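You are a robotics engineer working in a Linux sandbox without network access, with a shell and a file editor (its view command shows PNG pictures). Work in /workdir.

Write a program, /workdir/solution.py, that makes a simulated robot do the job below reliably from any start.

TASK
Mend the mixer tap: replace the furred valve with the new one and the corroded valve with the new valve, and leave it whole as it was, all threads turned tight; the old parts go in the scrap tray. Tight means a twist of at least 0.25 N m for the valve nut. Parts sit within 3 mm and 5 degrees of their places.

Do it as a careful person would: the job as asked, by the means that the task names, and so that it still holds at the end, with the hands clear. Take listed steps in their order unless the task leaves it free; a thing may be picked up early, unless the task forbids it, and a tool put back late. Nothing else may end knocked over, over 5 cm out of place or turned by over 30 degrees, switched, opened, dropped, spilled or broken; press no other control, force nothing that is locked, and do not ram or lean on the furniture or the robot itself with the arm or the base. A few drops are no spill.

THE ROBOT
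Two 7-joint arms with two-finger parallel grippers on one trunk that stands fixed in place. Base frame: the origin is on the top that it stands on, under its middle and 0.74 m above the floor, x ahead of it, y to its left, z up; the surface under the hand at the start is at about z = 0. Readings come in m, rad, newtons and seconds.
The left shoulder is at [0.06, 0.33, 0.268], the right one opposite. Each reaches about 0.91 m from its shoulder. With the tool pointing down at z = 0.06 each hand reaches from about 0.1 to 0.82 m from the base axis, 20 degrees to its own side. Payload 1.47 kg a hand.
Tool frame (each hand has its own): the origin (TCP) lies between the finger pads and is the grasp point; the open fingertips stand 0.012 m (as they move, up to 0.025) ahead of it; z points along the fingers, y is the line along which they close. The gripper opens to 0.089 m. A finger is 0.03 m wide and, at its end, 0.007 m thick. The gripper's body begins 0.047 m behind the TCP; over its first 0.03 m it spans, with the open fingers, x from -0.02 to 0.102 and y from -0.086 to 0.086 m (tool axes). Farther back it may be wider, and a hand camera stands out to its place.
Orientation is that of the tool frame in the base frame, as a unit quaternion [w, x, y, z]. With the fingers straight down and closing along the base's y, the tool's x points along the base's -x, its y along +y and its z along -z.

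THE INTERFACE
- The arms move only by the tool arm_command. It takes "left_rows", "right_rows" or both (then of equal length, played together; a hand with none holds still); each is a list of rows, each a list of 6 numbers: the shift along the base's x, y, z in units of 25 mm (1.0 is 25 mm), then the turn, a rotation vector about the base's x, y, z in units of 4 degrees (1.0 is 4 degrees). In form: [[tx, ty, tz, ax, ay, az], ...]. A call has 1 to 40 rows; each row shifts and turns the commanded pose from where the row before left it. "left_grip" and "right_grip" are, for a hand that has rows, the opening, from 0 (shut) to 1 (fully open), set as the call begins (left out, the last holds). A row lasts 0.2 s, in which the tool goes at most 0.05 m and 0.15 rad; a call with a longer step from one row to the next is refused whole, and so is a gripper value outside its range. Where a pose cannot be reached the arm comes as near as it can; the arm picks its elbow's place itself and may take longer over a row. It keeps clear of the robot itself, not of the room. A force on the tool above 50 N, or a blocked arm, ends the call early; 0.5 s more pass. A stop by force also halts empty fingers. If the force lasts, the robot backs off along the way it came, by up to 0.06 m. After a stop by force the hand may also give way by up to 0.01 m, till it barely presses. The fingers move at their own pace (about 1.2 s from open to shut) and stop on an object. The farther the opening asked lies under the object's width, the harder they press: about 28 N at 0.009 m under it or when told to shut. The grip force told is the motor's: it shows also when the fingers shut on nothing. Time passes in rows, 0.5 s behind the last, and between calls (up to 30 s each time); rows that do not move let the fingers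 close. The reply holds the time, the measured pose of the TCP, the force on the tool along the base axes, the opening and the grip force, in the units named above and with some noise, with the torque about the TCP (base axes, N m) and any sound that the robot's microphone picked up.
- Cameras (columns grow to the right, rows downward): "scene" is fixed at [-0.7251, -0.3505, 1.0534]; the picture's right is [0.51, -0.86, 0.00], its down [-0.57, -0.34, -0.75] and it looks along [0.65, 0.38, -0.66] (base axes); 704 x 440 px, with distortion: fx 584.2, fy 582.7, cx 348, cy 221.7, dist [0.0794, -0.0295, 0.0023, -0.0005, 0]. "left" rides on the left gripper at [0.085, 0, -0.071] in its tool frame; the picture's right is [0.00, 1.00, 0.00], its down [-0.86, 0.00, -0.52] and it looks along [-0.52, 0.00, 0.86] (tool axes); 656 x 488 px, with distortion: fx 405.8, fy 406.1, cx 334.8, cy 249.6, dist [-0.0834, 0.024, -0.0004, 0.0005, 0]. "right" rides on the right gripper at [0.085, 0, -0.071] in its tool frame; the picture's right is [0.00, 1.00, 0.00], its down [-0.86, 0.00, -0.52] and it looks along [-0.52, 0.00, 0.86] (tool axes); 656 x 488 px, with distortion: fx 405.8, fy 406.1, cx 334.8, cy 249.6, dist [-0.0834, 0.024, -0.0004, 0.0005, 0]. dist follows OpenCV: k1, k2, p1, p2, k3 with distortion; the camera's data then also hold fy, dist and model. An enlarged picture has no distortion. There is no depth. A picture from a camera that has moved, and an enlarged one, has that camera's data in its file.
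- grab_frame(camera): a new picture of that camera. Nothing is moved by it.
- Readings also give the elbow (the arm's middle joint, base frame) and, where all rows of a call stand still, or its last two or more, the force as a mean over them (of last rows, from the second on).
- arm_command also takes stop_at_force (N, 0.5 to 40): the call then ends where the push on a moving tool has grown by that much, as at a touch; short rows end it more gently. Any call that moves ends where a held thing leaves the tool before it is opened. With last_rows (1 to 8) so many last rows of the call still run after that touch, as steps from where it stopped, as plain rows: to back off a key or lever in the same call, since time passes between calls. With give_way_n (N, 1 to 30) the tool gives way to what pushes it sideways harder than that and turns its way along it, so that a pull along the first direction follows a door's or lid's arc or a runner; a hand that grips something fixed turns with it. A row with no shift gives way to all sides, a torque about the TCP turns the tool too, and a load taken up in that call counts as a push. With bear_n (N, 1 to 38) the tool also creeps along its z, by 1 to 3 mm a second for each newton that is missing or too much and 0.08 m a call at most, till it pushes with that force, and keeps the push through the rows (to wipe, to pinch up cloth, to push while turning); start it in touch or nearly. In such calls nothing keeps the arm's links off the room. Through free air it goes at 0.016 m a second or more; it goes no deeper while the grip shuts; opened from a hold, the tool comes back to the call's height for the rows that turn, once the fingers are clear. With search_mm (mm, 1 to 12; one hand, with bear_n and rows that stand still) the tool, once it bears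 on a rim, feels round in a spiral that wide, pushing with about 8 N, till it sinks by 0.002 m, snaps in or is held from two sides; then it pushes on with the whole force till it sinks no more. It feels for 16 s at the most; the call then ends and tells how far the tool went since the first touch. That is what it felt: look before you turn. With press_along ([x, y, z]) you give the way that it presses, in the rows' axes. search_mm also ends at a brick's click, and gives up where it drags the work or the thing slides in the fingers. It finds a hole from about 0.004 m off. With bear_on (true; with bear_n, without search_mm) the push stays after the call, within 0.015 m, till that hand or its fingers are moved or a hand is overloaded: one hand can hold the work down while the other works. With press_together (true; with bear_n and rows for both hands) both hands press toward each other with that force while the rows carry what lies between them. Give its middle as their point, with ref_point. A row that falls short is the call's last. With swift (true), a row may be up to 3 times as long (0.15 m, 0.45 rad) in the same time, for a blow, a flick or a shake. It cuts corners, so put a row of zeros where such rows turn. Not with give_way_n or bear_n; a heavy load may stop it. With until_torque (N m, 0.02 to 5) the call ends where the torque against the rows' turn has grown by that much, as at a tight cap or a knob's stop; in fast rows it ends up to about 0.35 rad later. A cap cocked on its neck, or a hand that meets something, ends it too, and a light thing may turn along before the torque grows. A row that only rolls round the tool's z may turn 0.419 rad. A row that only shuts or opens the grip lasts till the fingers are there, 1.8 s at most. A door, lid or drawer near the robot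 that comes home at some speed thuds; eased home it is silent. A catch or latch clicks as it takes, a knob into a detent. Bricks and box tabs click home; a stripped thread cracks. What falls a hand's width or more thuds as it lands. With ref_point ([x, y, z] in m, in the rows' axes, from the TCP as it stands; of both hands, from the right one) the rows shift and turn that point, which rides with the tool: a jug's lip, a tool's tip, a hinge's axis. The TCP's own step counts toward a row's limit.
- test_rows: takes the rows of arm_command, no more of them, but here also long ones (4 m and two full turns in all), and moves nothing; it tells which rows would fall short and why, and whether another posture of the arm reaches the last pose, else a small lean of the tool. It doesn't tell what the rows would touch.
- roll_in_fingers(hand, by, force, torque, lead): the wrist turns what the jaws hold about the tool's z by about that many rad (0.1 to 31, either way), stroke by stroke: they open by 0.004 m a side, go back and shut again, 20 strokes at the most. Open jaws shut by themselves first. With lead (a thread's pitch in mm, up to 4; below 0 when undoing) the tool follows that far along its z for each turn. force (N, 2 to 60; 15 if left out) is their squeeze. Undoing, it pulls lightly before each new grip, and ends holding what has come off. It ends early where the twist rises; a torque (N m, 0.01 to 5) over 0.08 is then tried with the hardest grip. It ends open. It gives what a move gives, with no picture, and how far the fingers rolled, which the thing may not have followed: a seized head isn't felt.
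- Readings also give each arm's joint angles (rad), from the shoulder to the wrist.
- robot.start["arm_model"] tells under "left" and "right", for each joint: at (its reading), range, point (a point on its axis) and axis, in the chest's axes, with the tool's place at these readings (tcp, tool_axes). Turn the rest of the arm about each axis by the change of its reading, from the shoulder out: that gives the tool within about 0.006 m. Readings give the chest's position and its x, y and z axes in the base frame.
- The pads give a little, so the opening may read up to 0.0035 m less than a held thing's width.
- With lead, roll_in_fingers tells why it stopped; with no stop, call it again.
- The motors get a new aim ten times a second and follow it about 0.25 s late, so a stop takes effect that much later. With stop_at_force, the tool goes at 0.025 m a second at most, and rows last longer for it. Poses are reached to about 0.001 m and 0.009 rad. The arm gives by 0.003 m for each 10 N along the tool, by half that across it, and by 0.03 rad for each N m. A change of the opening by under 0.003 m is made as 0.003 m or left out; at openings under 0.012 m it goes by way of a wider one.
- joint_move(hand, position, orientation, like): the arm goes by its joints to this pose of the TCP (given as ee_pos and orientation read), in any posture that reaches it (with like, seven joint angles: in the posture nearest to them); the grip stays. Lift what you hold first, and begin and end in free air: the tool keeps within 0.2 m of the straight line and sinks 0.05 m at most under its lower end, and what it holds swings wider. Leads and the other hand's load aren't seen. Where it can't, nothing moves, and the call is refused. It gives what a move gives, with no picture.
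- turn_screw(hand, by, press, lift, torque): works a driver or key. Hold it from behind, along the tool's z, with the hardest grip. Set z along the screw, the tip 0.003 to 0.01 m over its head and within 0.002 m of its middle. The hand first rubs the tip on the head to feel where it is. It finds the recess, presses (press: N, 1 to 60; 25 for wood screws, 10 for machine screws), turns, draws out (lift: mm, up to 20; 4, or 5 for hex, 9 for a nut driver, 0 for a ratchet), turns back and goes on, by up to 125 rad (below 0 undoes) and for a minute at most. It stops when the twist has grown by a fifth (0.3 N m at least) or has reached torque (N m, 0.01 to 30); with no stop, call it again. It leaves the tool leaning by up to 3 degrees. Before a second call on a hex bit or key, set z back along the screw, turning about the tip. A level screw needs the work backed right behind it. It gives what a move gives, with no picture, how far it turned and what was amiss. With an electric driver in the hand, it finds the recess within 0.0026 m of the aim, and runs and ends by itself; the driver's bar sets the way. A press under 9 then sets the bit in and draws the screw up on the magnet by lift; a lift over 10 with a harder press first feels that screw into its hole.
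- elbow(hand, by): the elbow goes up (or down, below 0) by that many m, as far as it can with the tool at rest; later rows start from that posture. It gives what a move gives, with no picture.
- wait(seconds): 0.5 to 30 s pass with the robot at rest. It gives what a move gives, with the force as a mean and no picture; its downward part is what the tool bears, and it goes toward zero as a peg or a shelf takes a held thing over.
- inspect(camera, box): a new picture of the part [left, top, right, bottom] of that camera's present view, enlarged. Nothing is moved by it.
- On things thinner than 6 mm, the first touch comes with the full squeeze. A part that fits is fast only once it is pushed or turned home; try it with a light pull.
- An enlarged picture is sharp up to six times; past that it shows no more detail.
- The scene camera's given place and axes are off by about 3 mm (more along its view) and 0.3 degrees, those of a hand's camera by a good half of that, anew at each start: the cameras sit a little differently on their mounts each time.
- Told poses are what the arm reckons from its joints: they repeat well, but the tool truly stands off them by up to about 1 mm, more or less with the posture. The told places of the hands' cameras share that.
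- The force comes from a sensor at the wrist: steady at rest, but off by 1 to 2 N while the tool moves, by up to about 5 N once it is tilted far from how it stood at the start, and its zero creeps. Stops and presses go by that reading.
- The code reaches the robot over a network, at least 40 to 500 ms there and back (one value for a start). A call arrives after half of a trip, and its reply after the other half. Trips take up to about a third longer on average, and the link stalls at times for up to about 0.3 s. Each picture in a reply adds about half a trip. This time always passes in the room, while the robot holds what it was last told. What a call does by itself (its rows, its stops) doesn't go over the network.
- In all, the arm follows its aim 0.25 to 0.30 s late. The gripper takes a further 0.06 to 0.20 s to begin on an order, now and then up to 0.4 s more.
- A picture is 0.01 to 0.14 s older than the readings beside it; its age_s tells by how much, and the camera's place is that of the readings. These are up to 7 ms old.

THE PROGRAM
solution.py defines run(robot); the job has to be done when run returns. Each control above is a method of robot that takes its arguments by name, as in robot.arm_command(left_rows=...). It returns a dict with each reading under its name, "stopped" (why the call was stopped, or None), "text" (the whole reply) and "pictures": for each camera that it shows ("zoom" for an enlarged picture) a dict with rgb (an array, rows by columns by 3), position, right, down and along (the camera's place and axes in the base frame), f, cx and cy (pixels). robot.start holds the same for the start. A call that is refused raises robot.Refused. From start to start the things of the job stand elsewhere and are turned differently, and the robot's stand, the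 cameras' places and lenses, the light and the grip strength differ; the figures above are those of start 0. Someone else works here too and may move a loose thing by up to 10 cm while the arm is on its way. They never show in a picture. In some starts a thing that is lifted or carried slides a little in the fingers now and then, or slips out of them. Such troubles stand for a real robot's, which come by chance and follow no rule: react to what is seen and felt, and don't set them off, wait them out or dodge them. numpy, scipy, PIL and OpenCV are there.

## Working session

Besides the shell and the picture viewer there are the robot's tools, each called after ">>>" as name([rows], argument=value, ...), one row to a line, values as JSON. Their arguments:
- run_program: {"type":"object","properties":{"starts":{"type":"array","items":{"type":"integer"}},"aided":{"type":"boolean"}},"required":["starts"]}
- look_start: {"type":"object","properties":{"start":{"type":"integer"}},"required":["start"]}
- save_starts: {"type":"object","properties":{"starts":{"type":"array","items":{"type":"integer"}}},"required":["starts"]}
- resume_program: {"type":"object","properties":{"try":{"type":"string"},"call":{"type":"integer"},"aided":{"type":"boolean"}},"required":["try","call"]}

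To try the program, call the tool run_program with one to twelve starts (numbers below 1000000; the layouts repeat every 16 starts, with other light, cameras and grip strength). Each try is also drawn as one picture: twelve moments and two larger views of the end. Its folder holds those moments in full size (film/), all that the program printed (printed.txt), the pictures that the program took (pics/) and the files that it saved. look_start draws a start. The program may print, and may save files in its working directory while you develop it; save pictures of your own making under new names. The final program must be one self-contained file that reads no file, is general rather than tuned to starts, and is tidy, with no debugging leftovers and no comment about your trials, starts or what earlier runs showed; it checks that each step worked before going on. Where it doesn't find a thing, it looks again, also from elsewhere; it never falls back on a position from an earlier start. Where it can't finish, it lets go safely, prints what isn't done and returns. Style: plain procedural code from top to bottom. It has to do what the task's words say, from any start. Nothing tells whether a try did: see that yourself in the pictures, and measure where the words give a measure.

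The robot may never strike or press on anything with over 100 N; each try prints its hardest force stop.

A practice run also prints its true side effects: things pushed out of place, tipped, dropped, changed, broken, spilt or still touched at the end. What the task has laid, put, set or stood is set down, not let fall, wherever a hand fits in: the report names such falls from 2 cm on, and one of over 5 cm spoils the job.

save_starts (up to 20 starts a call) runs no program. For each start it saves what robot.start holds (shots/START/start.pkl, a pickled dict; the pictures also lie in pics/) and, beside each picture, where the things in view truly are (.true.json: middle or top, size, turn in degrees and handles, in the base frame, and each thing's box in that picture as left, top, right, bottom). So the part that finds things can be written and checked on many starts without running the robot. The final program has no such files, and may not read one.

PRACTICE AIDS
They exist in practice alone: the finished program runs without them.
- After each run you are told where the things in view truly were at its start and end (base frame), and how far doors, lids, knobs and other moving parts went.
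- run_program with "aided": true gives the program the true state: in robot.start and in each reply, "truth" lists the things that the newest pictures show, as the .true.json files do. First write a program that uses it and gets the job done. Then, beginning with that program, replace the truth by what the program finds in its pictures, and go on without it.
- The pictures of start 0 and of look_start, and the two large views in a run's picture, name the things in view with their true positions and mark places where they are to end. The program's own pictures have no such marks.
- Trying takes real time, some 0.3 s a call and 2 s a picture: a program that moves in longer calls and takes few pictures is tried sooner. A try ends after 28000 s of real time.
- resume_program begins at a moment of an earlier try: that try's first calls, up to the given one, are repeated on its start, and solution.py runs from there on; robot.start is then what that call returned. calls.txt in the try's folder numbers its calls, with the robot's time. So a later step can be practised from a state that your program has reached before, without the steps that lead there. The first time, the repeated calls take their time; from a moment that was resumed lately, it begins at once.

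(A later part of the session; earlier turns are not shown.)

```bash
cd /workdir && cat src/30_vision.py
```

```text
# ---------------------------------------------------------------- pictures

def snap(hand):
    """A picture from this hand, with the camera's place corrected."""
    picture = call('grab_frame', camera=hand)['pictures'][hand]
    return prepared(picture, orientation(hand).apply(WORLD['camera_error'][hand]))


def prepared(picture, error=0.0):
    picture = dict(picture, **{key: np.array(picture[key], float) for key in ('position', 'right', 'down', 'along')})
    picture['position'] -= error
    picture['rgb'] = picture['rgb'].astype(np.float32)
    return picture


def project(picture, points):
    d = points - picture['position']
    depth = np.maximum(d @ picture['along'], 1e-3)
    x, y = d @ picture['right'] / depth, d @ picture['down'] / depth
    k1, k2, p1, p2, k3 = picture.get('dist', [0] * 5)
    r = np.minimum(x * x + y * y, 2)
    gain = 1 + r * (k1 + r * (k2 + r * k3))
    x, y = x * gain + 2 * p1 * x * y + p2 * (r + 2 * x * x), y * gain + p1 * (r + 2 * y * y) + 2 * p2 * x * y
    return np.stack([picture['cx'] + picture['f'] * x, picture['cy'] + picture.get('fy', picture['f']) * y], -1)


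def on_plane(picture, pixels, height):
    """Where the rays through these pixels meet a level plane."""
    lens = np.array([[picture['f'], 0, picture['cx']], [0, picture.get('fy', picture['f']), picture['cy']], [0, 0, 1]])
    flat = cv2.undistortPoints(np.float64(pixels).reshape(-1, 1, 2), lens, np.float64(picture.get('dist', [0] * 5)))
    rays = picture['along'] + flat[:, 0] @ [picture['right'], picture['down']]
    return picture['position'] + rays * (height - picture['position'][2]) / np.minimum(rays[:, 2:], -0.05)


def sample(image, pixels):
    """The image's values at a table of pixels; 0 outside it."""
    return cv2.remap(np.float32(image), np.float32(np.clip(pixels, -9, 9999)), None, cv2.INTER_LINEAR)


def colour_mask(picture, colour):
    r, g, b = np.moveaxis(cv2.GaussianBlur(picture['rgb'], (0, 0), 1) + 4, -1, 0)
    if colour == 'red':
        return (r - g) - np.abs(g - b) > 0.28 * r + 4
    return (b - r > 0.3 * b + 4) & (b > 0.95 * g)


def wood_mask(picture):
    """The wide stretches of the picture that are as warm in colour as the bench."""
    r, _, b = np.moveaxis(cv2.GaussianBlur(picture['rgb'], (0, 0), 2) + 4, -1, 0)
    warmth = np.log(r / b)
    labels, _ = ndimage.label(ndimage.binary_opening(warmth > max(0.3, 0.58 * np.percentile(warmth, 80)), iterations=3))
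    return (np.bincount(labels.ravel())[labels] > 6000) & (labels > 0)


def bare_reach(picture, points):
    """How far round each point of a table of points the picture shows plain wood."""
    light = np.log(cv2.GaussianBlur(picture['rgb'].mean(2), (0, 0), 1.5) + 15)
    plain = wood_mask(picture) & (np.hypot(*np.gradient(light)) < 0.035) & ~colour_mask(picture, 'red')
    pixels = ndimage.distance_transform_edt(np.pad(plain[1:-1, 1:-1], 1))
    return sample(pixels, project(picture, points)) * ((points - picture['position']) @ picture['along']) / picture['f']


def patches(picture, mask, height):
    """Middle and area of each patch of the mask, taken to lie level at this height."""
    _, _, stats, middles = cv2.connectedComponentsWithStats(mask.astype(np.uint8))
    points = on_plane(picture, np.nan_to_num(middles), height)
    depth = (points - picture['position']) @ picture['along']
    areas = stats[:, 4] * depth ** 3 / (picture['f'] ** 2 * (picture['position'][2] - height))
    return [(point, area) for point, area, count in zip(points[1:], areas[1:], stats[1:, 4]) if count >= 12]


def in_sight(picture, point):
    """Whether nothing known stands between the camera and this point."""
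    return room_gap(np.linspace(picture['position'], point, 60)[:-1], spare=point).min() > 0.001


# ---------------------------------------------------------------- fitting a part's outline

def edge_field(image, blur):
    """Edge strength by direction (the structure tensor), evened out by the contrast nearby."""
    smooth = cv2.GaussianBlur(image, (0, 0), blur)
    gx, gy = (np.atleast_3d(cv2.Sobel(smooth, -1, *order)) / 8 for order in ((1, 0), (0, 1)))
    field = np.dstack([(gx * gx).mean(2), (gx * gy).mean(2), (gy * gy).mean(2)])
    return field / (cv2.GaussianBlur(field[..., 0] + field[..., 2], (0, 0), 3 * blur) + (1.7 / blur) ** 2)[..., None]


def outline(shape, feet, axes, eye):
    """Points and tangents on the rims and sides of a stack of cylinders, and which of them the eye sees."""
    sight = eye - feet
    height = (sight * axes).sum(1, keepdims=True)
    front = unit(sight - height * axes + 1e-7)
    distance = (sight * front).sum(1, keepdims=True)
    spots = []
    for radius, low, high in shape:
        for z in sorted({low, high}):
            spots += [(radius, a, z, 0) for a in np.linspace(0, 2 * np.pi, max(12, int(radius * 2500)), endpoint=False)]
        spots += [(radius, a, z, 1) for a in (-np.pi / 2, np.pi / 2) for z in np.arange(low + 0.002, high, 0.003)]
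    radius, angle, z, side = np.array(spots).T
    angle = angle - side * np.sign(angle) * np.arcsin(np.minimum(radius / distance, 1))
    x, y = radius * np.cos(angle), radius * np.sin(angle)
    dx, dy, dz = distance - x, -y, height - z + 1e-9
    nearest = -(x * dx + y * dy) / (dx * dx + dy * dy)
    seen = np.ones(x.shape, bool)
    for solid, low, high in shape:
        if high > low:
            a, b = (low + 2e-4 - z) / dz, (high - 2e-4 - z) / dz
            first, last = np.maximum(np.minimum(a, b), 0), np.maximum(a, b)
            t = np.clip(nearest, first, last)
            seen &= (last <= first) | (np.hypot(x + t * dx, y + t * dy) > solid - 2e-4)
    frame = np.stack([front, np.cross(axes, front), axes], 1)
    points = feet[:, None] + np.stack([x, y, z + 0 * x], -1) @ frame
    tangents = np.stack([-y / radius * (1 - side), x / radius * (1 - side), side + 0 * x], -1) @ frame
    return points, tangents, seen


def match(picture, field, shape, feet, axes):
    """How well the outline lies on edges of its own direction, for each foot and axis."""
    scores = []
    for first in range(0, len(feet), 2000):
        some = slice(first, first + 2000)
        points, tangents, seen = outline(shape, feet[some], np.broadcast_to(axes, feet.shape)[some], picture['position'])
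        pixels = project(picture, points)
        tx, ty = np.moveaxis(unit(project(picture, points + 1e-4 * tangents) - pixels), -1, 0)
        xx, xy, yy = np.moveaxis(sample(field, pixels), -1, 0)
        across = np.sqrt(np.maximum(ty * ty * xx - 2 * tx * ty * xy + tx * tx * yy, 0))
        along = np.sqrt(np.maximum(tx * tx * xx + 2 * tx * ty * xy + ty * ty * yy, 0))
        scores.append(((across - along) * seen).sum(1) / seen.sum(1))
    return np.concatenate(scores)


def appearance(picture, part):
    """The image and the shape that show a part best, and a weight: a bare rim is fitted more easily."""
    kind, (r, g, b) = part['kind'], np.moveaxis(picture['rgb'], -1, 0)
    if 'top' not in KINDS[kind] or not is_upright(part):
        return picture['rgb'], KINDS[kind]['shape'], 1.0
    rims = [(radius, length(kind), length(kind)) for radius in KINDS[kind]['top']]
    if kind == 'head':
        return r - g if part['colour'] == 'red' else b - r, rims, 0.5
    return picture['rgb'], rims, 0.65


def fit_place(picture, part, reach):
    """The best foot for a part within reach of its present one, at the same height, and its score."""
    image, shape, weight = appearance(picture, part)
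    foot = part['foot']
    pixel = np.linalg.norm(foot - picture['position']) / picture['f']
    for blur, step in ((2, 2.5), (1, 0.6), (1, 0.1)):
        feet = foot + grid(reach, step * pixel)
        scores = match(picture, edge_field(image, blur), shape, feet, part['axis'])
        foot, reach = feet[scores.argmax()], step * pixel
    return foot, weight * scores.max()


def flat_yaw(picture, head, guess):
    """The bearing, nearest to the guess, of one of a head's eight flats. The corners between them shine."""
    angles = np.linspace(0, 2 * np.pi, 96, endpoint=False)
    ring = head['foot'] + 0.026 * UP + 0.021 * heading(angles)
    shine = np.log(sample(picture['rgb'][..., 2], project(picture, ring)[None])[0] + 20)
    return guess + np.angle(-(shine * np.exp(8j * (angles - guess))).sum()) / 8


# ---------------------------------------------------------------- looking round

def view(point, distance, avoid=(), lean=0.0):
    """A picture of a point from about this lean, by the hand that gets there best, from none of the places `avoid`."""
    options = []
    for hand in HANDS:
        yaws, leans = (a.ravel() for a in np.meshgrid(np.arange(12) * np.pi / 6, np.radians([0, 15, 30, 45])))
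        eyes = point + distance * (np.sin(leans)[:, None] * heading(yaws) + np.cos(leans)[:, None] * UP)
        poses = np.column_stack([eyes, yaws, CAMERA_LEAN - leans])
        poses = shifted(poses, -tool_axes(poses) @ CAMERA)
        sight = room_gap(np.linspace(eyes, eyes * 0.1 + point * 0.9, 30), spare=point).min(0) if 'clutter' in WORLD else 1
        cost = (cramp(clearances(hand, poses, FULL_OPENING), 0.012) + 2 * np.abs(leans - lean) + apart(poses, here(hand))
                + 0.1 * np.abs(twist(hand, poses) - twist(hand, here(hand))) + 8 * np.clip(1 - sight / 0.012, 0, 1)
                + np.where(np.abs(twist(hand, poses)) < MAX_TWIST - 0.3, 0, np.inf)
                + sum(2 * (apart(eyes, shoulder) < 0.2) for shoulder in SHOULDER.values())
                + sum(5 * (unit(eyes - point) @ unit(eye - point) > 0.91) for eye in avoid))
        options += [(c, hand, pose) for c, pose in zip(cost, poses) if c < np.inf]
    for _, hand, pose in sorted(options, key=lambda option: option[0])[:6]:
        if travel(hand, pose, None if hand in WORLD['held'] else FULL_OPENING):
            return snap(hand)
    return None


def cap_pair(picture):
    """The roundest red and blue caps that stand a tap's width apart, or None."""
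    caps = {'red': [], 'blue': []}
    for colour, found in caps.items():
        for point, area in patches(picture, colour_mask(picture, colour), CAP_HEIGHT):
            if 0.35 < area / (np.pi * CAP_RADIUS ** 2) < 1.7:
                foot = point - length('head') * UP
                found.append(fit_place(picture, standing('head', foot, colour=colour), 0.005))
    pairs = [(min(a, b), hot, cold) for hot, a in caps['red'] for cold, b in caps['blue']
             if abs(apart(hot, cold) - COLUMN_PITCH) < 0.01]
    score, hot, cold = max(pairs, key=lambda pair: pair[0], default=(0, None, None))
    return (hot, cold) if score > GOOD_FIT else None


def set_tap(hot, cold):
    WORLD['tap_origin'] = (hot + cold) / 2 * [1, 1, 0]
    WORLD['tap_yaw'] = bearing(cold - hot)


def tap_pictures():
    """Pictures to seek the tap in: those of the start, then with the hands turned, then from other places."""
    start = WORLD['robot'].start['pictures']
    yield from (prepared(start[camera]) for camera in HANDS + ('scene',))
    for angle in (0, 1.6, -1.6):
        for hand in HANDS:
            pose = here(hand)
            pose[2:] = max(pose[2], 0.4), pose[3] - twist(hand, pose) + angle, 0
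            if travel(hand, pose):
                yield snap(hand)
    yield from filter(None, (view(np.array([x, y, 0.0]), 0.55) for x in (0.25, 0.55) for y in (0, 0.35, -0.35)))


def find_tap():
    """Find both caps, and see them again from above. Returns that picture."""
    for picture in tap_pictures():
        caps = cap_pair(picture)
        if caps:
            set_tap(*caps)
            above = view(tap_point(0, -0.06), 0.5)
            caps = above and cap_pair(above)
            if caps:
                set_tap(*caps)
                return above
    raise Trouble('the tap was not found')


def map_points():
    return MAP_CORNER + MAP_CELL * np.stack(np.meshgrid(*map(np.arange, MAP_SHAPE[:2]), [0], indexing='ij'), -1)[:, :, 0]


def update_map(pictures):
    """Whatever the camera sees bare wood through is empty; what is left and is large stands in the way.

    A tall thing may lean or overhang, so all of its footprint is barred to the full height.
    """
    ground = map_points()
    heights = WORLD.setdefault('heights', np.full(MAP_SHAPE[:2], TALLEST))
    for picture in pictures:
        WORLD['bare'] = np.maximum(WORLD.get('bare', 0), bare_reach(picture, ground))
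        wood = wood_mask(picture)
        for z in np.arange(0, TALLEST, 0.02):
            heights[(sample(wood, project(picture, ground + z * UP)) > 0.9) & (heights > z)] = z
    unknown = (tap_coordinates(ground)[1] > BENCH_W[0]) & (prism_gap(ground, fixed_prisms()) > 0.06)
    large = ndimage.grey_opening(ndimage.grey_closing(heights, 3) * unknown, 7)
    large[ndimage.binary_propagation(large > 0.1, mask=large > 0)] = TALLEST
    solid = np.arange(MAP_SHAPE[2]) * MAP_CELL < ndimage.grey_dilation(large, 3)[..., None]
    WORLD['clutter'] = ndimage.distance_transform_edt(~solid) * MAP_CELL


def map_round(point):
    """Look at a place from above where the map has something tall or unseen near it."""
    if clutter_gap(point[None] + 0.05 * UP)[0] < 0.13:
        update_map(filter(None, [view(point, 0.48)]))


def spot_tray(picture):
    """Middle and yaw of the red tray where the picture shows all of it, else None."""
    mask = ndimage.binary_opening(colour_mask(picture, 'red'), iterations=1)
    contours, _ = cv2.findContours(mask.astype(np.uint8), cv2.RETR_EXTERNAL, cv2.CHAIN_APPROX_NONE)
    for contour in sorted(contours, key=len, reverse=True)[:4]:
        rim = on_plane(picture, contour[:, 0], TRAY_SIZE[2] * 0.8)
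        centre, size, angle = cv2.minAreaRect(np.float32(rim[:, :2]))
        centre = np.r_[centre, 0.0]
        if np.abs(np.sort(size)[::-1] - TRAY_SIZE[:2] - 0.003).max() < 0.014 and on_bench(centre):
            return centre, np.radians(angle + (90 if size[1] > size[0] else 0))
    return None


def spot_new_valves(picture):
    """Feet of the blue valves that stand on the bench in this picture."""
    feet = []
    for point, area in patches(picture, colour_mask(picture, 'blue'), 0.018):
        if 1.2e-4 < area < 1.6e-3 and on_bench(point) and in_sight(picture, point + 0.01 * UP):
            foot, score = fit_place(picture, standing('valve', point * [1, 1, 0]), 0.018)
            if score > 0.45:
                feet.append(foot)
    return feet


def spare_valves():
    return [part for part in WORLD['parts'] if part['name'] == 'new valve' and part['place'] != 'tap']


def survey(picture):
    """Look over the bench for the tray, the new valves and what stands in the way."""
    near = [(-0.3, -0.1), (-0.2, 0.2), (0.15, 0.14), (0.3, -0.08)]
    far = [(-0.1, -0.15), (0.15, -0.2), (-0.5, 0.05), (0.5, 0.05), (-0.15, 0.38), (-0.45, 0.3), (-0.5, -0.2), (0.5, -0.2)]
    pictures, eyes = [picture], []
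    for places in [near] + [[place] for place in far + near + far]:
        pictures += filter(None, [view(tap_point(u, w), 0.48, eyes[:-8]) for u, w in places])
        eyes += [picture['position'] for picture in pictures]
        for tray in filter(None, map(spot_tray, pictures)):
            WORLD['tray'] = tray
        update_map(pictures)
        for foot in [foot for picture in pictures[::-1] for foot in spot_new_valves(picture)]:
            if all(apart(foot, part['foot']) > 0.03 for part in spare_valves()):
                WORLD['parts'].append(standing('valve', foot, name='new valve'))
        pictures = []
        if 'tray' in WORLD and len(spare_valves()) >= len(WORLD['columns']):
            for point in [WORLD['tray'][0]] + [valve['foot'] for valve in spare_valves()]:
                map_round(point)
            return
    raise Trouble('the scrap tray or a new valve was not found')
```

```bash
cd /workdir && sed -n 1,420p src/40_task.py
```

```text
# ---------------------------------------------------------------- choosing a grip

def hovering(kind, poses):
    """From here the camera has the top of a part in the middle of its picture."""
    return backed(poses, HOVER + length(kind) - KINDS[kind]['holds'][0][1] - 0.025)


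def lifted(kind, spot, poses):
    """Straight up, until a part is clear of the column or of the tray's rim."""
    return shifted(poses, max(0.045, KINDS[kind]['clear'] - spot[2] if spot[2] > 0.08 else 0) * UP)


def all_yaws():
    return WORLD['tap_yaw'] + np.arange(24) * np.pi / 12


def grip_yaws(part):
    """A head is held by its flats, a part on end anyhow, and one that lies across its axis."""
    if part['yaw'] is not None:
        return part['yaw'] + np.arange(8) * np.pi / 4
    if abs(part['axis'][2]) > 0.97:
        return all_yaws()
    return bearing(part['axis']) + np.add.outer([0, np.pi], [0, -0.2, 0.2]).ravel()


def grip_poses(part, yaws, pitch=0.0, hold=0, offset=0.0):
    """Poses whose pads begin at a hold's place along the part, and stay off what it rests on."""
    poses = np.column_stack([np.zeros((len(yaws), 3)), yaws, np.full(len(yaws), pitch)])
    axes = tool_axes(poses)
    along = KINDS[part['kind']]['holds'][hold][1] + np.abs(part['axis'] @ axes) @ PAD_HALF
    pads = part['foot'] + along[:, None] * part['axis'] + offset * heading(poses[:, 3])
    pads[:, 2] = np.maximum(pads[:, 2], base(part)[2] + 0.004 + np.abs(axes[:, 2]) @ PAD_HALF)
    return backed(shifted(poses, pads), PAD_MIDDLE)


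def stances(hand, kind, spot, poses):
    """(cost, pose) for the poses at a spot that leave the hand room, also lifted and drawn back; the best first."""
    sight = [(*(CAMERA * share + (1 - share) * HOVER * UP), 0.004) for share in (0.2, 0.4, 0.6)]
    above = clearances(hand, hovering(kind, poses), jaw_gap(kind), sight, spare=spot)
    cost = (cramp(clearances(hand, poses, jaw_gap(kind), spare=spot))
            + cramp(clearances(hand, lifted(kind, spot, poses), jaw_gap(kind), spare=spot))
            + cramp(above[:, len(sight):]) + cramp(above[:, :len(sight)], -1)
            + 0.05 * np.abs(twist(hand, poses)) + 0.03 * np.abs(twist(hand, poses) - twist(hand, here(hand)))
            + np.where(np.abs(twist(hand, poses)) < MAX_TWIST, 3 * np.abs(poses[:, 4]), np.inf))
    return [(cost[i], poses[i]) for i in np.argsort(cost) if cost[i] < np.inf]


def varied(options, count, spread=0.7):
    """The first few (cost, pose) whose yaws are well apart."""
    chosen = []
    for cost, pose in options:
        if len(chosen) < count and all(abs(wrap(pose[3] - other[3])) > spread for _, other in chosen):
            chosen.append((cost, pose))
    return chosen


def upright_stances(hand, kind, spot, pitch=0.0):
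    return stances(hand, kind, spot, grip_poses(standing(kind, spot), all_yaws(), pitch))


def least_cost(hand, kind, spot, pitch=0.0):
    return min((cost for cost, _ in upright_stances(hand, kind, spot, pitch)), default=np.inf)


def release_pitch(lean):
    """The pitch at which a part that leans so in the jaws is set down, and its quarter turns from upright then."""
    upright = np.arctan2(lean[0], -lean[2])
    for quarters in (0, 1, -1, 2, -2):
        if RELEASE_PITCHES[0] < upright - quarters * np.pi / 2 < RELEASE_PITCHES[1]:
            return upright - quarters * np.pi / 2, abs(quarters)


def grips(part, needs, most_stops=3, margin=12):
    """Ways to take a part, the best first.

    `needs` gives the cost of delivering it for each (hand, pitch) that can. A grip's `stops` tells how often
    the part has to be set down and taken anew before it is upright in such a grip.
    """
    kind, found = part['kind'], []
    holds = np.roll(range(len(KINDS[kind]['holds'])), not is_upright(part))
    styles = [(3 * rank + 400 * abs(offset), pitch, hold, offset)
              for pitch in PITCHES for rank, hold in enumerate(holds) for offset in (0, -0.008, 0.008)]
    for awkward, pitch, hold, offset in sorted(styles, key=lambda style: style[0] + 3 * abs(style[1])):
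        if awkward + 3 * abs(pitch) > min((grip['cost'] for grip in found), default=np.inf) + margin:
            break
        plain = is_upright(part) and not awkward and part['place'] != 'loose'
        for hand in HANDS:
            options = stances(hand, kind, base(part), grip_poses(part, grip_yaws(part), pitch, hold, offset))
            if part['yaw'] is not None and part['place'] == 'bench':
                options = sorted(((c + 3 * (pose[3] != part['yaw']), pose) for c, pose in options), key=lambda o: o[0])
            for cost, pose in varied(options, 2):
                stops = 0 if plain and (hand, pitch) in needs else 1 + release_pitch(part['axis'] @ tool_axes(pose))[1]
                cost += awkward + (7 * stops if stops else needs[hand, pitch] - min(needs.values()))
                cost += 3 * len(part['misses'][1:]) * WORLD['dice'].random()
                if stops <= most_stops:
                    found.append(dict(cost=cost, stops=stops, hand=hand, yaw=pose[3], style=(pitch, hold, offset)))
    return sorted(found, key=lambda grip: grip['cost'])


# ---------------------------------------------------------------- taking and setting down

def feel_down(hand, goal, force):
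    """Move to the goal, slowly at the end, until something is met. Returns how far short it stopped."""
    short = np.inf
    for _ in range(4):
        start = here(hand)
        way = max(np.linalg.norm(goal[:3] - start[:3]), 1e-6)
        marks = np.r_[np.arange(way - 0.005, 0.014, -0.005), np.arange(min(way - 0.001, 0.014), 0, -0.0012), 0] / way
        poses = shifted(np.tile(goal, (len(marks), 1)), marks[:, None] * (start[:3] - goal[:3]))
        stopped = play(hand, rows_through(hand, poses), stop_at_force=force)['stopped']
        before, short = short, np.linalg.norm(goal[:3] - here(hand)[:3])
        if not stopped or short < 0.009 or before - short < 0.0015:
            break
    return short


def note_hold(hand, part):
    """Note where the part's middle is, and how it leans, in the tool's axes. The jaws have centred it."""
    axes = orientation(hand).as_matrix()
    part.update(place='hand', grasp=(middle(part) - here(hand)[:3]) @ axes * [1, 0, 1],
                lean=unit(part['axis'] @ axes * [1, 0, 1]), misses=[])
    WORLD['held'][hand] = part


def close_on(hand, part, pose, width):
    """Move onto a part and shut the jaws. Raises Lost where they do not find it."""
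    start = here(hand)
    if feel_down(hand, pose, 6) < 0.003:
        settle(hand, pose)
        if abs(set_jaws(hand, 0) - width) < 0.004:
            return note_hold(hand, part)
        set_jaws(hand, jaw_gap(part['kind']))
    straight(hand, start)
    raise missed(part, middle(part), 'was not between the fingers')


def look_again(hand, part):
    """Correct a part's place from close by. Returns the picture; raises Lost where it does not show the part."""
    picture = snap(hand)
    foot, score = fit_place(picture, part, 0.025)
    if score < GOOD_FIT:
        raise missed(part, middle(part), 'is not where it was')
    part['foot'] = foot
    if part['kind'] == 'head' and is_upright(part):
        yaw = flat_yaw(picture, part, part['yaw'] or here(hand)[3])
        if part['yaw'] is None or abs(yaw - part['yaw']) > 0.05:
            part['yaw'] = yaw
    return picture


def go_over(part, needs, most_stops):
    """Hover over a part with open jaws. Returns the grip that this prepares."""
    for _ in range(2):
        for grip in (grips(part, needs, most_stops) or grips(part, needs))[:8]:
            kind, pose = part['kind'], grip_poses(part, [grip['yaw']], *grip['style'])[0]
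            if travel(grip['hand'], hovering(kind, pose), jaw_gap(kind), then=[pose, lifted(kind, base(part), pose)]):
                return grip
        map_round(base(part))
    raise Trouble('the %s cannot be reached' % part['name'])


def pick_up(part, needs, most_stops=3):
    """Take a part from the column, or from where a last look shows it, and lift it. Returns the grip."""
    on_column = part['place'] in ('tap', 'loose')
    for _ in range(3):
        grip, foot, yaw = go_over(part, needs, most_stops), part['foot'], part['yaw']
        if not on_column:
            look_again(grip['hand'], part)
        if apart(foot, part['foot']) < 0.005 and yaw == part['yaw']:
            break
    hand, kind, spot = grip['hand'], part['kind'], base(part)
    pose = grip_poses(part, [grip['yaw']], *grip['style'])[0]
    if not on_column:
        straight(hand, hovering(kind, pose))
    close_on(hand, part, pose, KINDS[kind]['holds'][grip['style'][1]][0])
    if on_column and (straight(hand, shifted(pose, 0.021 * UP), step=0.002)['stopped'] or reading(hand, 'force')[2] < -20):
        del WORLD['held'][hand]
        raise Trouble('the %s does not come off' % part['name'])
    straight(hand, lifted(kind, spot, pose), step=0.012)
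    return grip


def placings(hand, spot, yaws=None):
    """(cost, pose) for setting the held part on a spot, the best first."""
    part, yaws = WORLD['held'][hand], all_yaws() if yaws is None else yaws
    pitch, quarters = release_pitch(part['lean'])
    centre = spot + (girth(part['kind']) if quarters == 1 else length(part['kind']) / 2) * UP
    poses = np.column_stack([np.tile(centre, (len(yaws), 1)), yaws, np.full(len(yaws), pitch)])
    return stances(hand, part['kind'], spot, shifted(poses, -tool_axes(poses) @ part['grasp']))


def as_set(part, pose, place, height):
    """The held part as it will rest when it is let go at this pose."""
    axes = tool_axes(pose)
    axis = axes @ part['lean']
    axis = UP * np.sign(axis[2]) if abs(axis[2]) > 0.7 else heading(bearing(axis))
    resting = dict(part, place=place, axis=axis, yaw=pose[3] if part['kind'] == 'head' and axis[2] > 0 else None,
                   foot=pose[:3] + axes @ part['grasp'] - axis * length(part['kind']) / 2)
    return dict(resting, foot=resting['foot'] + (height - base(resting)[2]) * UP)


def let_go(hand, place, height):
    """Open the jaws on a part that rests at this height, and draw back."""
    part = WORLD['held'].pop(hand)
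    part.update(as_set(part, here(hand), place, height))
    set_jaws(hand, jaw_gap(part['kind']))
    straight(hand, hovering(part['kind'], here(hand)))


def carry_over(hand, spot, yaws=None):
    """Bring the held part over a spot. Returns the pose that will set it there, or None."""
    for _, pose in varied(placings(hand, spot, yaws), 3):
        if travel(hand, lifted(WORLD['held'][hand]['kind'], spot, pose), then=[pose]):
            return pose
    return None


def set_down(hand, pose, place, height):
    """Lower the held part until it stands, and let go. False, with the part lifted again, where the spot is taken."""
    above = here(hand)
    if feel_down(hand, shifted(pose, -0.005 * UP), 3) > 0.017:
        straight(hand, above)
        return False
    let_go(hand, place, height)
    return True


def free_spots(hand, takers):
    """Bare places on the bench, near the work, that this hand and one of the takers reach with ease."""
    spots = map_points()[(WORLD['bare'] > 0.04) & on_bench(map_points(), 0.08)]
    room = room_gap(spots + 0.005 * UP)
    stretch = {h: np.maximum(np.abs(apart(spots, SHOULDER[h]) - 0.48) - 0.18, 0) for h in HANDS}
    cost = (0.3 * apart(spots, here(hand)) + 0.7 * apart(spots, WORLD['column']['axis']) + 3 * np.maximum(0.1 - room, 0)
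            + sum(3 * np.maximum(0.26 - apart(spots, post), 0) for post in (*SHOULDER.values(), -0.05 * heading(0.0)))
            + 2 * stretch[hand] + 2 * np.min([stretch[h] for h in takers], 0) + np.where(room > 0.05, 0, np.inf))
    while cost.min(initial=np.inf) < np.inf:
        yield cost.min(), spots[cost.argmin()]
        cost[apart(spots, spots[cost.argmin()]) < 0.05] = np.inf


def park(hand, needs, most_stops=0):
    """Set the held part on a bare place from which it can go on with so many stops at most."""
    part = WORLD['held'][hand]
    spots = list(islice(free_spots(hand, {taker for taker, _ in needs}), 40))
    for some in (spots[:8], spots[8:24], spots[24:]):
        plans = []
        for distance, spot in some:
            for cost, pose in varied(placings(hand, spot), 1 if release_pitch(part['lean'])[1] != 1 else 4):
                onward = grips(as_set(part, pose, 'bench', 0.0), needs, most_stops, margin=0)
                if onward:
                    plans.append((10 * distance + cost + onward[0]['cost'], spot, pose))
        for _, spot, pose in sorted(plans, key=lambda plan: plan[0])[:6]:
            above = lifted(part['kind'], spot, pose)
            if (travel(hand, backed(pose, 0.13), then=[above, pose])
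                    and bare_reach(snap(hand), spot[None, None])[0, 0] > 0.02):
                straight(hand, above)
                if set_down(hand, pose, 'bench', 0.0):
                    return
    raise Trouble('there is no free place for the %s' % part['name'])


def take(part, needs):
    """Get a part upright into a grip that can deliver it, by way of the bench if need be. Returns that grip."""
    most_stops = 3
    for _ in range(6):
        grip = pick_up(part, needs, most_stops)
        if grip['stops'] == 0:
            return grip
        most_stops = grip['stops'] - 1
        park(grip['hand'], needs, most_stops)
    raise Trouble('no grip will do for the %s' % part['name'])


# ---------------------------------------------------------------- finding a part again

def ground_height(points, kind):
    """The height of what a part of this kind would rest on at these points."""
    u, w = tap_coordinates(points)
    on_board = (np.abs(u) < BOARD_SIZE[0] / 2) & (np.abs(w) < BOARD_SIZE[1] / 2)
    on_column = apart(points, WORLD['column']['axis']) < 0.02
    return np.select([on_column, on_board, over_tray(points)], [KINDS[kind]['seat'], BOARD_SIZE[2], TRAY_FLOOR])


def with_clues(picture, part, point):
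    """A picture with its edges, and with the share round each pixel of the colours that set a part off from wood."""
    r, g, b = np.moveaxis(np.log(cv2.GaussianBlur(picture['rgb'], (0, 0), 1.2) + 8), -1, 0)
    tint, least = (g - b, 0.25) if part['kind'] == 'nut' else (g - r, 0.1)
    mask = tint > least + np.median(np.r_[tint[wood_mask(picture) & ~colour_mask(picture, 'red')], 0])
    size = 0.009 * picture['f'] / np.linalg.norm(point - picture['position'])
    cap = colour_mask(picture, part['colour']) if part['kind'] == 'head' else np.zeros_like(mask)
    cap &= cv2.GaussianBlur(np.float32(cap), (0, 0), 2.5 * size) < 0.22
    if part['kind'] == 'valve':
        mask &= (ndimage.distance_transform_edt(~colour_mask(picture, 'blue')) < size) == (part['name'] == 'new valve')
    return dict(picture, share=cv2.GaussianBlur(np.float32(mask | cap), (0, 0), size),
                cap=cv2.GaussianBlur(np.float32(cap), (0, 0), 0.4 * size),
                rough=edge_field(picture['rgb'], size / 5), fine=edge_field(picture['rgb'], 0.5 + size / 17))


def resemblance(pictures, kind, feet, axes, edges):
    """For each foot and axis, how well a part suits the pictures. Its top counts extra: it tells the ends apart."""
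    scores, shape = np.zeros(len(feet)), KINDS[kind]['shape']
    for picture in pictures:
        share, cap = (sample(picture[clue], project(picture, feet + along * axes)[None])[0]
                      for clue, along in (('share', CORE), ('cap', length(kind))))
        facing, some = (unit(picture['position'] - feet) * axes).sum(1), share >= min(0.15, share.max())
        whole, top = (match(picture, picture[edges], pieces, feet[some], axes[some]) for pieces in (shape, shape[-1:]))
        scores[some] += np.minimum(share[some] / 0.3, 1) * np.where(facing[some] > 0.3, 0.8 * whole + 0.25 * top, whole)
        scores += 0.3 * cap * (facing > -0.2)
    return scores / len(pictures)


def rough_fits(pictures, kind, spot, lifts):
    """(score, foot, axis) of the best fit round a spot for each way that a part may rest, the best first."""
    spots, round_about = spot * [1, 1, 0] + grid(0.015, 0.003), heading(np.arange(24) * np.pi / 12)
    spots = np.vstack([spots + (ground_height(spots, kind) + lift)[:, None] * UP for lift in lifts])
    fits = []
    for axis in [UP, -UP, *round_about, *unit(4 * UP + round_about[::4]), *unit(2 * UP + round_about[::2])]:
        feet = spots - CORE * axis * [1, 1, 0] - base(standing(kind, 0 * UP, axis=axis))[2] * UP
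        scores = resemblance(pictures, kind, feet, np.tile(axis, (len(feet), 1)), 'rough')
        fits.append((scores.max(), feet[scores.argmax()], axis))
    return sorted(fits, key=lambda fit: -fit[0])


def fit_freely(pictures, kind, foot, axis):
    """Shift and tilt a part until it suits all pictures best. Returns (score, foot, axis)."""
    for size, edges in zip((3, 3, 3, 1.5, 1.5, 1, 0.5, 0.3), ['rough'] * 4 + ['fine'] * 4):
        change = size * WORLD['dice'].normal(0, 1, (2, 300, 3)) * np.linspace(0, 1, 300)[:, None] ** 0.5
        axes = unit(axis + 0.06 * change[1])
        feet = foot + 0.001 * change[0] + CORE * (axis - axes)
        scores = resemblance(pictures, kind, feet, axes, edges)
        foot, axis = feet[scores.argmax()], axes[scores.argmax()]
    return scores.max(), foot, axis


def unhidden(picture, points):
    """Which of these points are near and in the picture, with neither the robot nor a known thing before them."""
    eye, pixels = picture['position'], project(picture, points)
    seen = (((pixels > 8) & (pixels < np.array(picture['rgb'].shape[1::-1]) - 8)).all(-1)
            & (apart(points, eye) < 0.4) & on_bench(points))
    rays = unit(points - eye)
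    for hand in HANDS:
        centres, radii, _ = robot_balls(hand, here(hand)[None], reading(hand, 'opening'))
        for ball, radius in zip(centres[0] - eye, radii + 0.003):
            if np.linalg.norm(ball) > radius + 0.005:
                seen &= rays @ ball < np.sqrt(ball @ ball - radius ** 2)
    seen[seen] = room_gap(np.linspace(points[seen], eye, 24)).min(0) > 0.003
    return seen


def sightings(picture, kind):
    """(score, spot) for the lone patches of a part's colour where the picture should show the ground, the best first."""
    spots = map_points() + (ground_height(map_points(), kind) + CORE)[..., None] * UP
    seen = unhidden(picture, spots)
    share = sample(picture['share'], project(picture, spots)) * seen
    contrast = share - 1.5 * ndimage.uniform_filter(share, 11) / (ndimage.uniform_filter(np.float32(seen), 11) + 0.01)
    found = []
    while contrast.max() > 0.15 and len(found) < 10:
        spot = spots.reshape(-1, 3)[contrast.argmax()]
        score, foot, axis = fit_freely([picture], kind, *rough_fits([picture], kind, spot, [0])[0][1:])
        found.append((score * contrast.max(), foot + CORE * axis))
        contrast[apart(spots, spot) < 0.03] = 0
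    return sorted(found, key=lambda sighting: -sighting[0])


def at_rest(part, foot, axis):
    """A part as it rests, given a fit. None where the fit has it in the air, in the ground or in another thing."""
    part = dict(part, foot=foot, axis=axis, yaw=None)
    kind, centre = part['kind'], middle(part)
    over_ground = base(part)[2] - ground_height(foot + CORE * axis, kind)
    if apart(centre, WORLD['column']['axis']) < 0.02:
        return dict(part, place='loose') if -0.006 < over_ground < 0.045 else None
    if not -0.007 < over_ground < 0.025 or room_gap((foot + CORE * axis + 0.005 * UP)[None])[0] < 0.003:
        return None
    axis = UP * np.sign(axis[2]) if abs(axis[2]) > 0.94 else heading(bearing(axis)) if abs(axis[2]) < 0.26 else axis
    part.update(axis=axis, foot=centre - axis * length(kind) / 2)
    if over_ground < 0.007:
        part['foot'] += (ground_height(foot + CORE * axis, kind) - base(part)[2]) * UP
    return dict(part, place='tray' if in_tray(base(part)) else 'bench')


def identify(pictures, part, spot):
    """(score, part as it would rest) for the plausible fits at a spot that all these pictures show."""
    pictures = [with_clues(picture, part, spot) for picture in pictures]
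    rough = rough_fits(pictures, part['kind'], spot, np.arange(0, 0.04, 0.007) if spot[2] > 0.09 else (0, 0.016))
    opposite = min(rough, key=lambda fit: fit[2] @ rough[0][2])
    fits = [fit_freely(pictures, part['kind'], foot, axis) for _, foot, axis in rough[:8] + [opposite]]
    return [(score, resting) for score, foot, axis in fits for resting in [at_rest(part, foot, axis)] if resting]


def search(part, places, least):
    """Look at each place, and from two more sides at what may be the part. After each, yield the fits so far."""
    column, eyes, tried, fits = WORLD['column']['axis'], [], [], []
    for place in places:
        picture = view(place, 0.4, [eye for at, eye in eyes if apart(at, place) < 0.1], WORLD['dice'].random() * (least < 0.2))
        if picture is None:
            continue
        eyes.append((place, picture['position']))
        update_map([picture])
        suspects = [spot for score, spot in sightings(with_clues(picture, part, place), part['kind']) if score > least]
        suspects += [seat_point(WORLD['column'], part['kind']) + CORE * UP] * int(apart(place, column) < 0.08)
        for spot in [spot for spot in suspects if all(apart(spot, other) > 0.02 for other in tried)][:3]:
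            tried.append(spot)
            pictures = [picture]
            for _ in range(2):
                pictures += filter(None, [view(spot, 0.22, [other['position'] for other in pictures], 0.5)])
            fits += identify(pictures, part, spot) if len(pictures) > 1 else []
            yield fits
        yield fits


def seek(part):
    """Find a part again: by touch if it may have fallen onto the column, else round where it was, else anywhere.

    The longer the search goes on, the poorer a fit it accepts.
    """
    kind, column, misses = part['kind'], WORLD['column']['axis'], part['misses']
    if len(misses) < 3 and apart(misses[0], column) < 0.06 and apart(misses[-1], column) < 0.06:
        rest = KINDS[kind]['seat'] + THREAD_PITCH * THREAD_TURNS * (kind == 'nut')
```

```bash
cd /workdir && sed -n '421,$p' src/40_task.py
```

```text
        return part.update(place='loose', foot=column + rest * UP, axis=UP, yaw=WORLD['tap_yaw'] if kind == 'head' else None)
    bench = [tap_point(u, w) for u in (-0.5, -0.25, 0, 0.25, 0.5) for w in (-0.16, 0.1, 0.36)]
    places = [misses[-1], misses[0], misses[0]] + sorted(bench, key=lambda place: apart(place, misses[0]))
    for count, fits in enumerate(chain(search(part, places, 0.3), search(part, places, 0.1))):
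        for score, resting in sorted(fits, key=lambda fit: -fit[0]):
            if score > max(0.65 - 0.03 * count, GOOD_FIT) and sum(apart(base(resting), miss) < 0.02 for miss in misses) < 4:
                return part.update(resting)
    raise Trouble('the %s was not found again' % part['name'])


def persist(step, *arguments):
    """Do a step; whenever it loses a part, find that part and do the step again."""
    for _ in range(15):
        try:
            for part in WORLD['parts']:
                if part['place'] == 'lost':
                    seek(part)
            return step(*arguments)
        except Lost as loss:
            print(loss)
    raise Trouble('parts keep getting lost')


# ---------------------------------------------------------------- work at a column

def seat_point(column, kind):
    return column['axis'] + KINDS[kind]['seat'] * UP


def turning_yaws(hand, column):
    """The longest run of yaws, in rising order, through which the hand can turn the nut."""
    yaws = bearing(column['axis'] - SHOULDER[hand]) + np.linspace(-1, 1, 29) * (MAX_TWIST - 0.3)
    poses = grip_poses(standing('nut', seat_point(column, 'nut')), yaws)
    cost = cramp(clearances(hand, poses, jaw_gap('nut'), spare=column['axis']))
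    labels, count = ndimage.label(cost < cost.min() + 0.8)
    return max((yaws[labels == label] for label in range(1, count + 1)), key=len, default=yaws[:0])


def hand_cost(hand, column):
    """How little room a hand has for the work at a column."""
    room = sum(least_cost(hand, kind, seat_point(column, kind)) for kind in ('head', 'nut', 'valve'))
    stroke = max(len(turning_yaws(hand, column)) - 3, 1e-3)
    return room + 12 / stroke + 3 * abs(apart(column['axis'], SHOULDER[hand]) - 0.4)


def measure_column(hand, column):
    """See the cap from several sides: that gives the column's axis and the camera's error."""
    head, seen = column['head'], []
    options = varied(upright_stances(hand, 'head', head['foot']), 4, 1.2)
    poses = [pose for index, (cost, pose) in enumerate(options) if index < 2 or cost < options[0][0] + 1]
    for pose in sorted(poses, key=lambda pose: twist(hand, pose) * np.sign(-twist(hand, here(hand)) or 1)):
        if travel(hand, hovering('head', pose), jaw_gap('head')):
            foot, score = fit_place(snap(hand), head, 0.012)
            if score > GOOD_FIT:
                seen.append((complex(*foot[:2]), np.exp(1j * here(hand)[3])))
    if len(seen) < 2:
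        return False
    feet, sides = np.array(seen).T
    terms = np.vstack([np.column_stack([np.ones(len(sides)), sides]), [0, 0.15]])
    axis, error = np.linalg.lstsq(terms, np.r_[feet, 0], rcond=None)[0]
    WORLD['camera_error'][hand] += [error.real, -error.imag, 0]
    column['axis'] = np.array([axis.real, axis.imag, 0])
    for kind in KINDS:
        column[kind]['foot'] = seat_point(column, kind)
    return True


def turn(hand, angle, step, rise=0.0, after=(), **options):
    """Turn the tool about the upright. Returns the reply and the angle that it turned."""
    before, count = twist(hand, here(hand)), int(abs(angle) / step) + 1
    reply = play(hand, [row(rise / count * UP, angle / count * UP)] * count + list(after), **options)
    return reply, twist(hand, here(hand)) - before


def regrip_nut(hand, column, yaw, turns_up):
    """Let go of the nut, turn back to this yaw and take it again."""
    width = KINDS['nut']['holds'][0][0]
    set_jaws(hand, width + 0.008)
    column['nut']['foot'] = seat_point(column, 'nut') + THREAD_PITCH * np.clip(turns_up, 0, THREAD_TURNS) * UP
    pose = grip_poses(column['nut'], [yaw])[0]
    turn(hand, twist(hand, pose) - twist(hand, here(hand)), 0.38)
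    straight(hand, pose)
    if abs(set_jaws(hand, 0) - width) > 0.004:
        raise Trouble('the nut is not between the fingers')


def unscrew(hand, column):
    """Undo the nut stroke by stroke, with a light pull after each, and lift it off."""
    nut, yaws = column['nut'], turning_yaws(hand, column)
    pose = grip_poses(nut, yaws[:1])[0]
    if not travel(hand, hovering('nut', pose), jaw_gap('nut'), then=[pose]) or feel_down(hand, pose, 6) > 0.003:
        raise Trouble('the nut cannot be reached')
    stroke = (yaws[-1] - yaws[0]) / (2 * np.pi)
    for turns in np.arange(0, 3 * THREAD_TURNS, stroke):
        regrip_nut(hand, column, yaws[0], turns)
        turn(hand, 2 * np.pi * stroke, 0.26, THREAD_PITCH * stroke)
        if not play(hand, [row(0.001 * UP)] * 10 + [STILL], stop_at_force=8)['stopped']:
            pose[3] = here(hand)[3]
            nut['foot'] = nut['foot'] + (here(hand)[2] - grip_poses(nut, yaws[:1])[0, 2]) * UP
            note_hold(hand, nut)
            straight(hand, lifted('nut', seat_point(column, 'nut'), pose), step=0.012)
            return
    raise Trouble('the nut does not come off')


def put_on(hand, column, yaws):
    """Lower the held part onto its column. False, with the part lifted again, where it does not go down."""
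    name = WORLD['held'][hand]['kind']
    kind, seat = KINDS[name], seat_point(column, name)
    pose = next((pose for pose in (carry_over(hand, seat, some) for some in yaws) if pose is not None), None)
    if pose is None:
        raise Trouble('the column cannot be reached with the %s' % name)
    home = 0.004 + THREAD_PITCH * THREAD_TURNS * (name == 'nut')
    above = shifted(pose, (kind['entry'] + 0.003 - kind['seat']) * UP)
    if feel_down(hand, above, 5) < 0.002:
        settle(hand, above)
        feel_down(hand, shifted(pose, -0.004 * UP), 8)
    for _ in range(2):
        if here(hand)[2] - pose[2] > home:
            play(hand, [STILL] * 3, bear_n=8, search_mm=5)
            feel_down(hand, np.r_[here(hand)[:2], pose[2] - 0.004, here(hand)[3:]], 8)
    if here(hand)[2] - pose[2] <= home:
        return True
    straight(hand, lifted(name, seat, np.r_[here(hand)[:2], pose[2:]]), step=0.012)
    return False


def tighten(hand, column, yaws):
    """Turn the nut on in small steps. Returns the twist that it has borne at least twice."""
    regrip_nut(hand, column, yaws[-1], 0)
    twists = [0.0]
    for _ in range(min(30, int((yaws[-1] - yaws[0]) / 0.03))):
        turn(hand, -0.03, 0.1, after=[STILL])
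        twists = sorted(twists + [reading(hand, 'wrist_torque')[2]])
        if twists[-2] >= TIGHT:
            break
    return twists[-2]


def screw_down(hand, column, yaws):
    """Run the nut down its thread and tighten it. False where it binds before it is down."""
    del WORLD['held'][hand]
    column['nut'].update(place='tap', axis=UP)
    stroke, turns = yaws[-1] - yaws[0], 0.0
    while turns < 3 * THREAD_TURNS:
        regrip_nut(hand, column, yaws[-1], THREAD_TURNS - turns)
        if turns < 0.5:
            reply, angle = turn(hand, -stroke, 0.26, bear_n=4)
        else:
            reply, angle = turn(hand, -stroke, 0.2, -THREAD_PITCH * stroke / (2 * np.pi), until_torque=0.15)
        turns += max(-angle / (2 * np.pi), 0.05)
        if reply['stopped'] and tighten(hand, column, yaws) >= TIGHT_ENOUGH:
            set_jaws(hand, jaw_gap('nut'))
            straight(hand, hovering('nut', here(hand)))
            return turns > THREAD_TURNS - 0.7
    raise Trouble('the nut does not get tight')


def press_cap(hand, head):
    """Press on the cap with shut fingers until the head snaps home, giving way to what pushes sideways."""
    over = np.r_[head['foot'][:2], CAP_HEIGHT + 0.037, head['yaw'], 0]
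    straight(hand, over)
    set_jaws(hand, 0)
    play(hand, [row(-0.001 * UP)] * 30, stop_at_force=3)
    pushed = np.zeros(3)
    while np.linalg.norm(reading(hand, 'force')) < 43 and pushed[2] > -0.03:
        step = 0.00015 * reading(hand, 'force') * [1, 1, 0] - 0.0015 * UP
        reply = play(hand, [row(step), STILL])
        pushed = np.zeros(3) if reply['stopped'] else pushed + step
        if reply['stopped'] or 'snap' in reply['text']:
            break
    play(hand, [row((0.012 * UP - pushed) / 4)] * 4 + [STILL])


def holds_fast(hand, head):
    """Try the head with a light pull."""
    pose = grip_poses(head, [head['yaw']])[0]
    set_jaws(hand, jaw_gap('head'))
    feel_down(hand, pose, 6)
    set_jaws(hand, 0)
    bare, fast = reading(hand, 'force')[2], False
    for _ in range(6):
        reply = play(hand, [row(0.0006 * UP), STILL, STILL])
        fast = bare - reading(hand, 'force')[2] > 2 and 'pop' not in reply['text']
        if fast:
            break
    set_jaws(hand, jaw_gap('head'))
    straight(hand, hovering('head', pose))
    return fast


# ---------------------------------------------------------------- the tray

def tray_spots():
    """(cost, spot) for the places on the tray's floor that are clear of what is in it."""
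    centre, yaw = WORLD['tray']
    spots = [(0.5 * (a == 0) + 0.2 * (b != 0), centre + a * heading(yaw) + b * heading(yaw + np.pi / 2) + TRAY_FLOOR * UP)
             for a in (-0.03, 0.03, 0) for b in (0, -0.018, 0.018)]
    inside = [part for part in WORLD['parts'] if part['place'] == 'tray']
    return [(cost, spot) for cost, spot in spots if all(
        apart(spot, part['foot'] + share * length(part['kind']) * part['axis']) > 0.03
        for part in inside for share in (0, 0.5, 1))]


def tray_plans(hand, pitch):
    """(cost, spot) for the places in the tray that this hand reaches at this pitch, the best first."""
    plans = [(cost + least_cost(hand, 'valve', spot, pitch), spot) for cost, spot in tray_spots()]
    return sorted((plan for plan in plans if plan[0] < np.inf), key=lambda plan: plan[0])


def over_tray(points):
    centre, yaw = WORLD['tray']
    sides = (points - centre) @ heading(yaw + np.array([0, np.pi / 2])).T
    return (np.abs(sides) < TRAY_SIZE[:2] / 2).all(-1)


def in_tray(point):
    return over_tray(point) and point[2] < 0.015


def see_tray(picture):
    """Find the tray in this picture or in others, and follow it if it has been moved. Returns that picture."""
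    centre, eyes = WORLD['tray'][0], []
    for offset in [np.zeros(3)] * 2 + list(0.15 * heading(np.arange(6) * np.pi / 3)):
        tray = picture and spot_tray(picture)
        if tray:
            WORLD['tray'] = tray
            for part in WORLD['parts']:
                if part['place'] == 'tray' and apart(tray[0], centre) > 0.015:
                    part['foot'] = part['foot'] + tray[0] - centre
            return picture
        picture = view(centre + offset, 0.38, eyes)
        eyes += [picture['position']] if picture else []
    raise Trouble('the tray was not found again')


def scrap(valve):
    """Stand an old valve in the tray."""
    barred = set()
    while valve['place'] != 'tray':
        needs = {(hand, pitch): plans[0][0] for hand in HANDS for pitch in PITCHES[:-1]
                 for plans in [tray_plans(hand, pitch)] if plans and (hand, pitch) not in barred}
        if not needs:
            raise Trouble('the tray is out of reach')
        grip = take(valve, needs)
        hand, pitch = grip['hand'], grip['style'][0]
        for _, spot in tray_plans(hand, pitch)[:1]:
            there = any(travel(hand, backed(pose, 0.16)) for _, pose in varied(placings(hand, spot), 2))
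            see_tray(snap(hand) if there else None)
        for _, spot in tray_plans(hand, pitch)[:2]:
            pose = carry_over(hand, spot)
            if pose is not None and set_down(hand, pose, 'tray', TRAY_FLOOR):
                break
        else:
            barred.add((hand, pitch))
            park(hand, {pair: cost for pair, cost in needs.items() if pair not in barred} or needs)


def check_tray(valves):
    """See that the old valves are in the tray."""
    for valve in valves:
        scrap(valve)
    picture = see_tray(None)
    for valve in valves:
        foot, score = fit_place(picture, valve, 0.015)
        if score < GOOD_FIT or not in_tray(base(dict(valve, foot=foot))):
            raise missed(valve, middle(valve), 'is not seen in the tray')


# ---------------------------------------------------------------- the steps

def strip(hand, column, kind):
    """Take a part off the column and stand it on the bench."""
    part, needs = column[kind], {(hand, 0.0): 0}
    if part['place'] == 'tap' and kind == 'nut':
        unscrew(hand, column)
        park(hand, needs)
    elif base(part)[2] > 0.03:
        grip = pick_up(part, needs)
        if kind == 'head':
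            column.setdefault('head_yaw', grip['yaw'])
        park(grip['hand'], needs, max(grip['stops'] - 1, 0))


def fit(hand, column, part):
    """Put a part on the column and make it fast. One that will not go on is set aside, to be looked at anew."""
    kind, needs = part['kind'], {(hand, 0.0): 0}
    take(part, needs)
    if kind == 'nut':
        yaws = turning_yaws(hand, column)
        if put_on(hand, column, [yaws[-1:], yaws]):
            if screw_down(hand, column, yaws):
                return
            unscrew(hand, column)
    elif kind == 'head':
        flats = WORLD['tap_yaw'] + np.arange(8) * np.pi / 4
        first = np.abs(wrap(flats - column.get('head_yaw', 0))).argmin()
        if put_on(hand, column, [flats[[first]], flats]):
            let_go(hand, 'tap', KINDS[kind]['seat'])
            part['foot'] = seat_point(column, kind)
            for _ in range(2):
                press_cap(hand, part)
                if holds_fast(hand, part):
                    return
            pick_up(part, needs, 0)
    elif put_on(hand, column, [None]):
        return let_go(hand, 'tap', KINDS[kind]['seat'])
    park(hand, needs)
    raise missed(part, middle(part), 'did not go home')


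def mend(column):
    """Strip one column, change its valve and build it up again."""
    WORLD['column'] = column
    hands = sorted((hand_cost(hand, column), hand) for hand in HANDS)
    hand = next((hand for cost, hand in hands if cost < 100 and measure_column(hand, column)), None)
    if hand is None:
        raise Trouble('neither hand can work at the %s column' % column['name'])
    for kind in ('head', 'shroud', 'nut'):
        persist(strip, hand, column, kind)
    persist(scrap, column['valve'])
    other = next(other for other in WORLD['columns'] if other is not column)
    new = max(spare_valves(), key=lambda valve: 1 / apart(valve['foot'], column['axis']) - 1 / apart(valve['foot'], other['axis']))
    for part in (new, column['nut'], column['shroud'], column['head']):
        persist(fit, hand, column, part)


def list_columns():
    """Note both columns and the parts that are on them."""
    for name, colour, u in (('hot', 'red', -COLUMN_PITCH / 2), ('cold', 'blue', COLUMN_PITCH / 2)):
        column = dict(name=name, axis=tap_point(u, 0))
        for kind in KINDS:
            column[kind] = standing(kind, seat_point(column, kind), name=name + ' ' + kind, place='tap', colour=colour)
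            WORLD['parts'].append(column[kind])
        column['head']['yaw'] = WORLD['tap_yaw']
        WORLD['columns'].append(column)


def stand_back(hand):
    """Set down whatever the hand has, and go up to rest."""
    if hand in WORLD['held']:
        try:
            park(hand, {(hand, 0.0): 0}, 3)
        except Lost:
            pass
        except Trouble:
            feel_down(hand, shifted(here(hand), -here(hand)[2] * UP), 3)
            WORLD['held'].pop(hand)
    if reading(hand, 'grasp_force') > 5:
        set_jaws(hand, min(float(reading(hand, 'opening')) + 0.02, FULL_OPENING))
    withdraw(hand)


def run(robot):
    WORLD.clear()
    WORLD.update(robot=robot, now=dict(robot.start), parts=[], columns=[], held={}, dice=np.random.default_rng(0),
                 camera_error={hand: np.zeros(3) for hand in HANDS})
    try:
        picture = find_tap()
        list_columns()
        survey(picture)
        for column in WORLD['columns']:
            mend(column)
        persist(check_tray, [column['valve'] for column in WORLD['columns']])
    except (Trouble, robot.Refused) as trouble:
        print('not finished:', trouble)
    for hand in HANDS:
        try:
            stand_back(hand)
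        except (Trouble, robot.Refused) as trouble:
            print('the %s hand is not clear: %s' % (hand, trouble))
```

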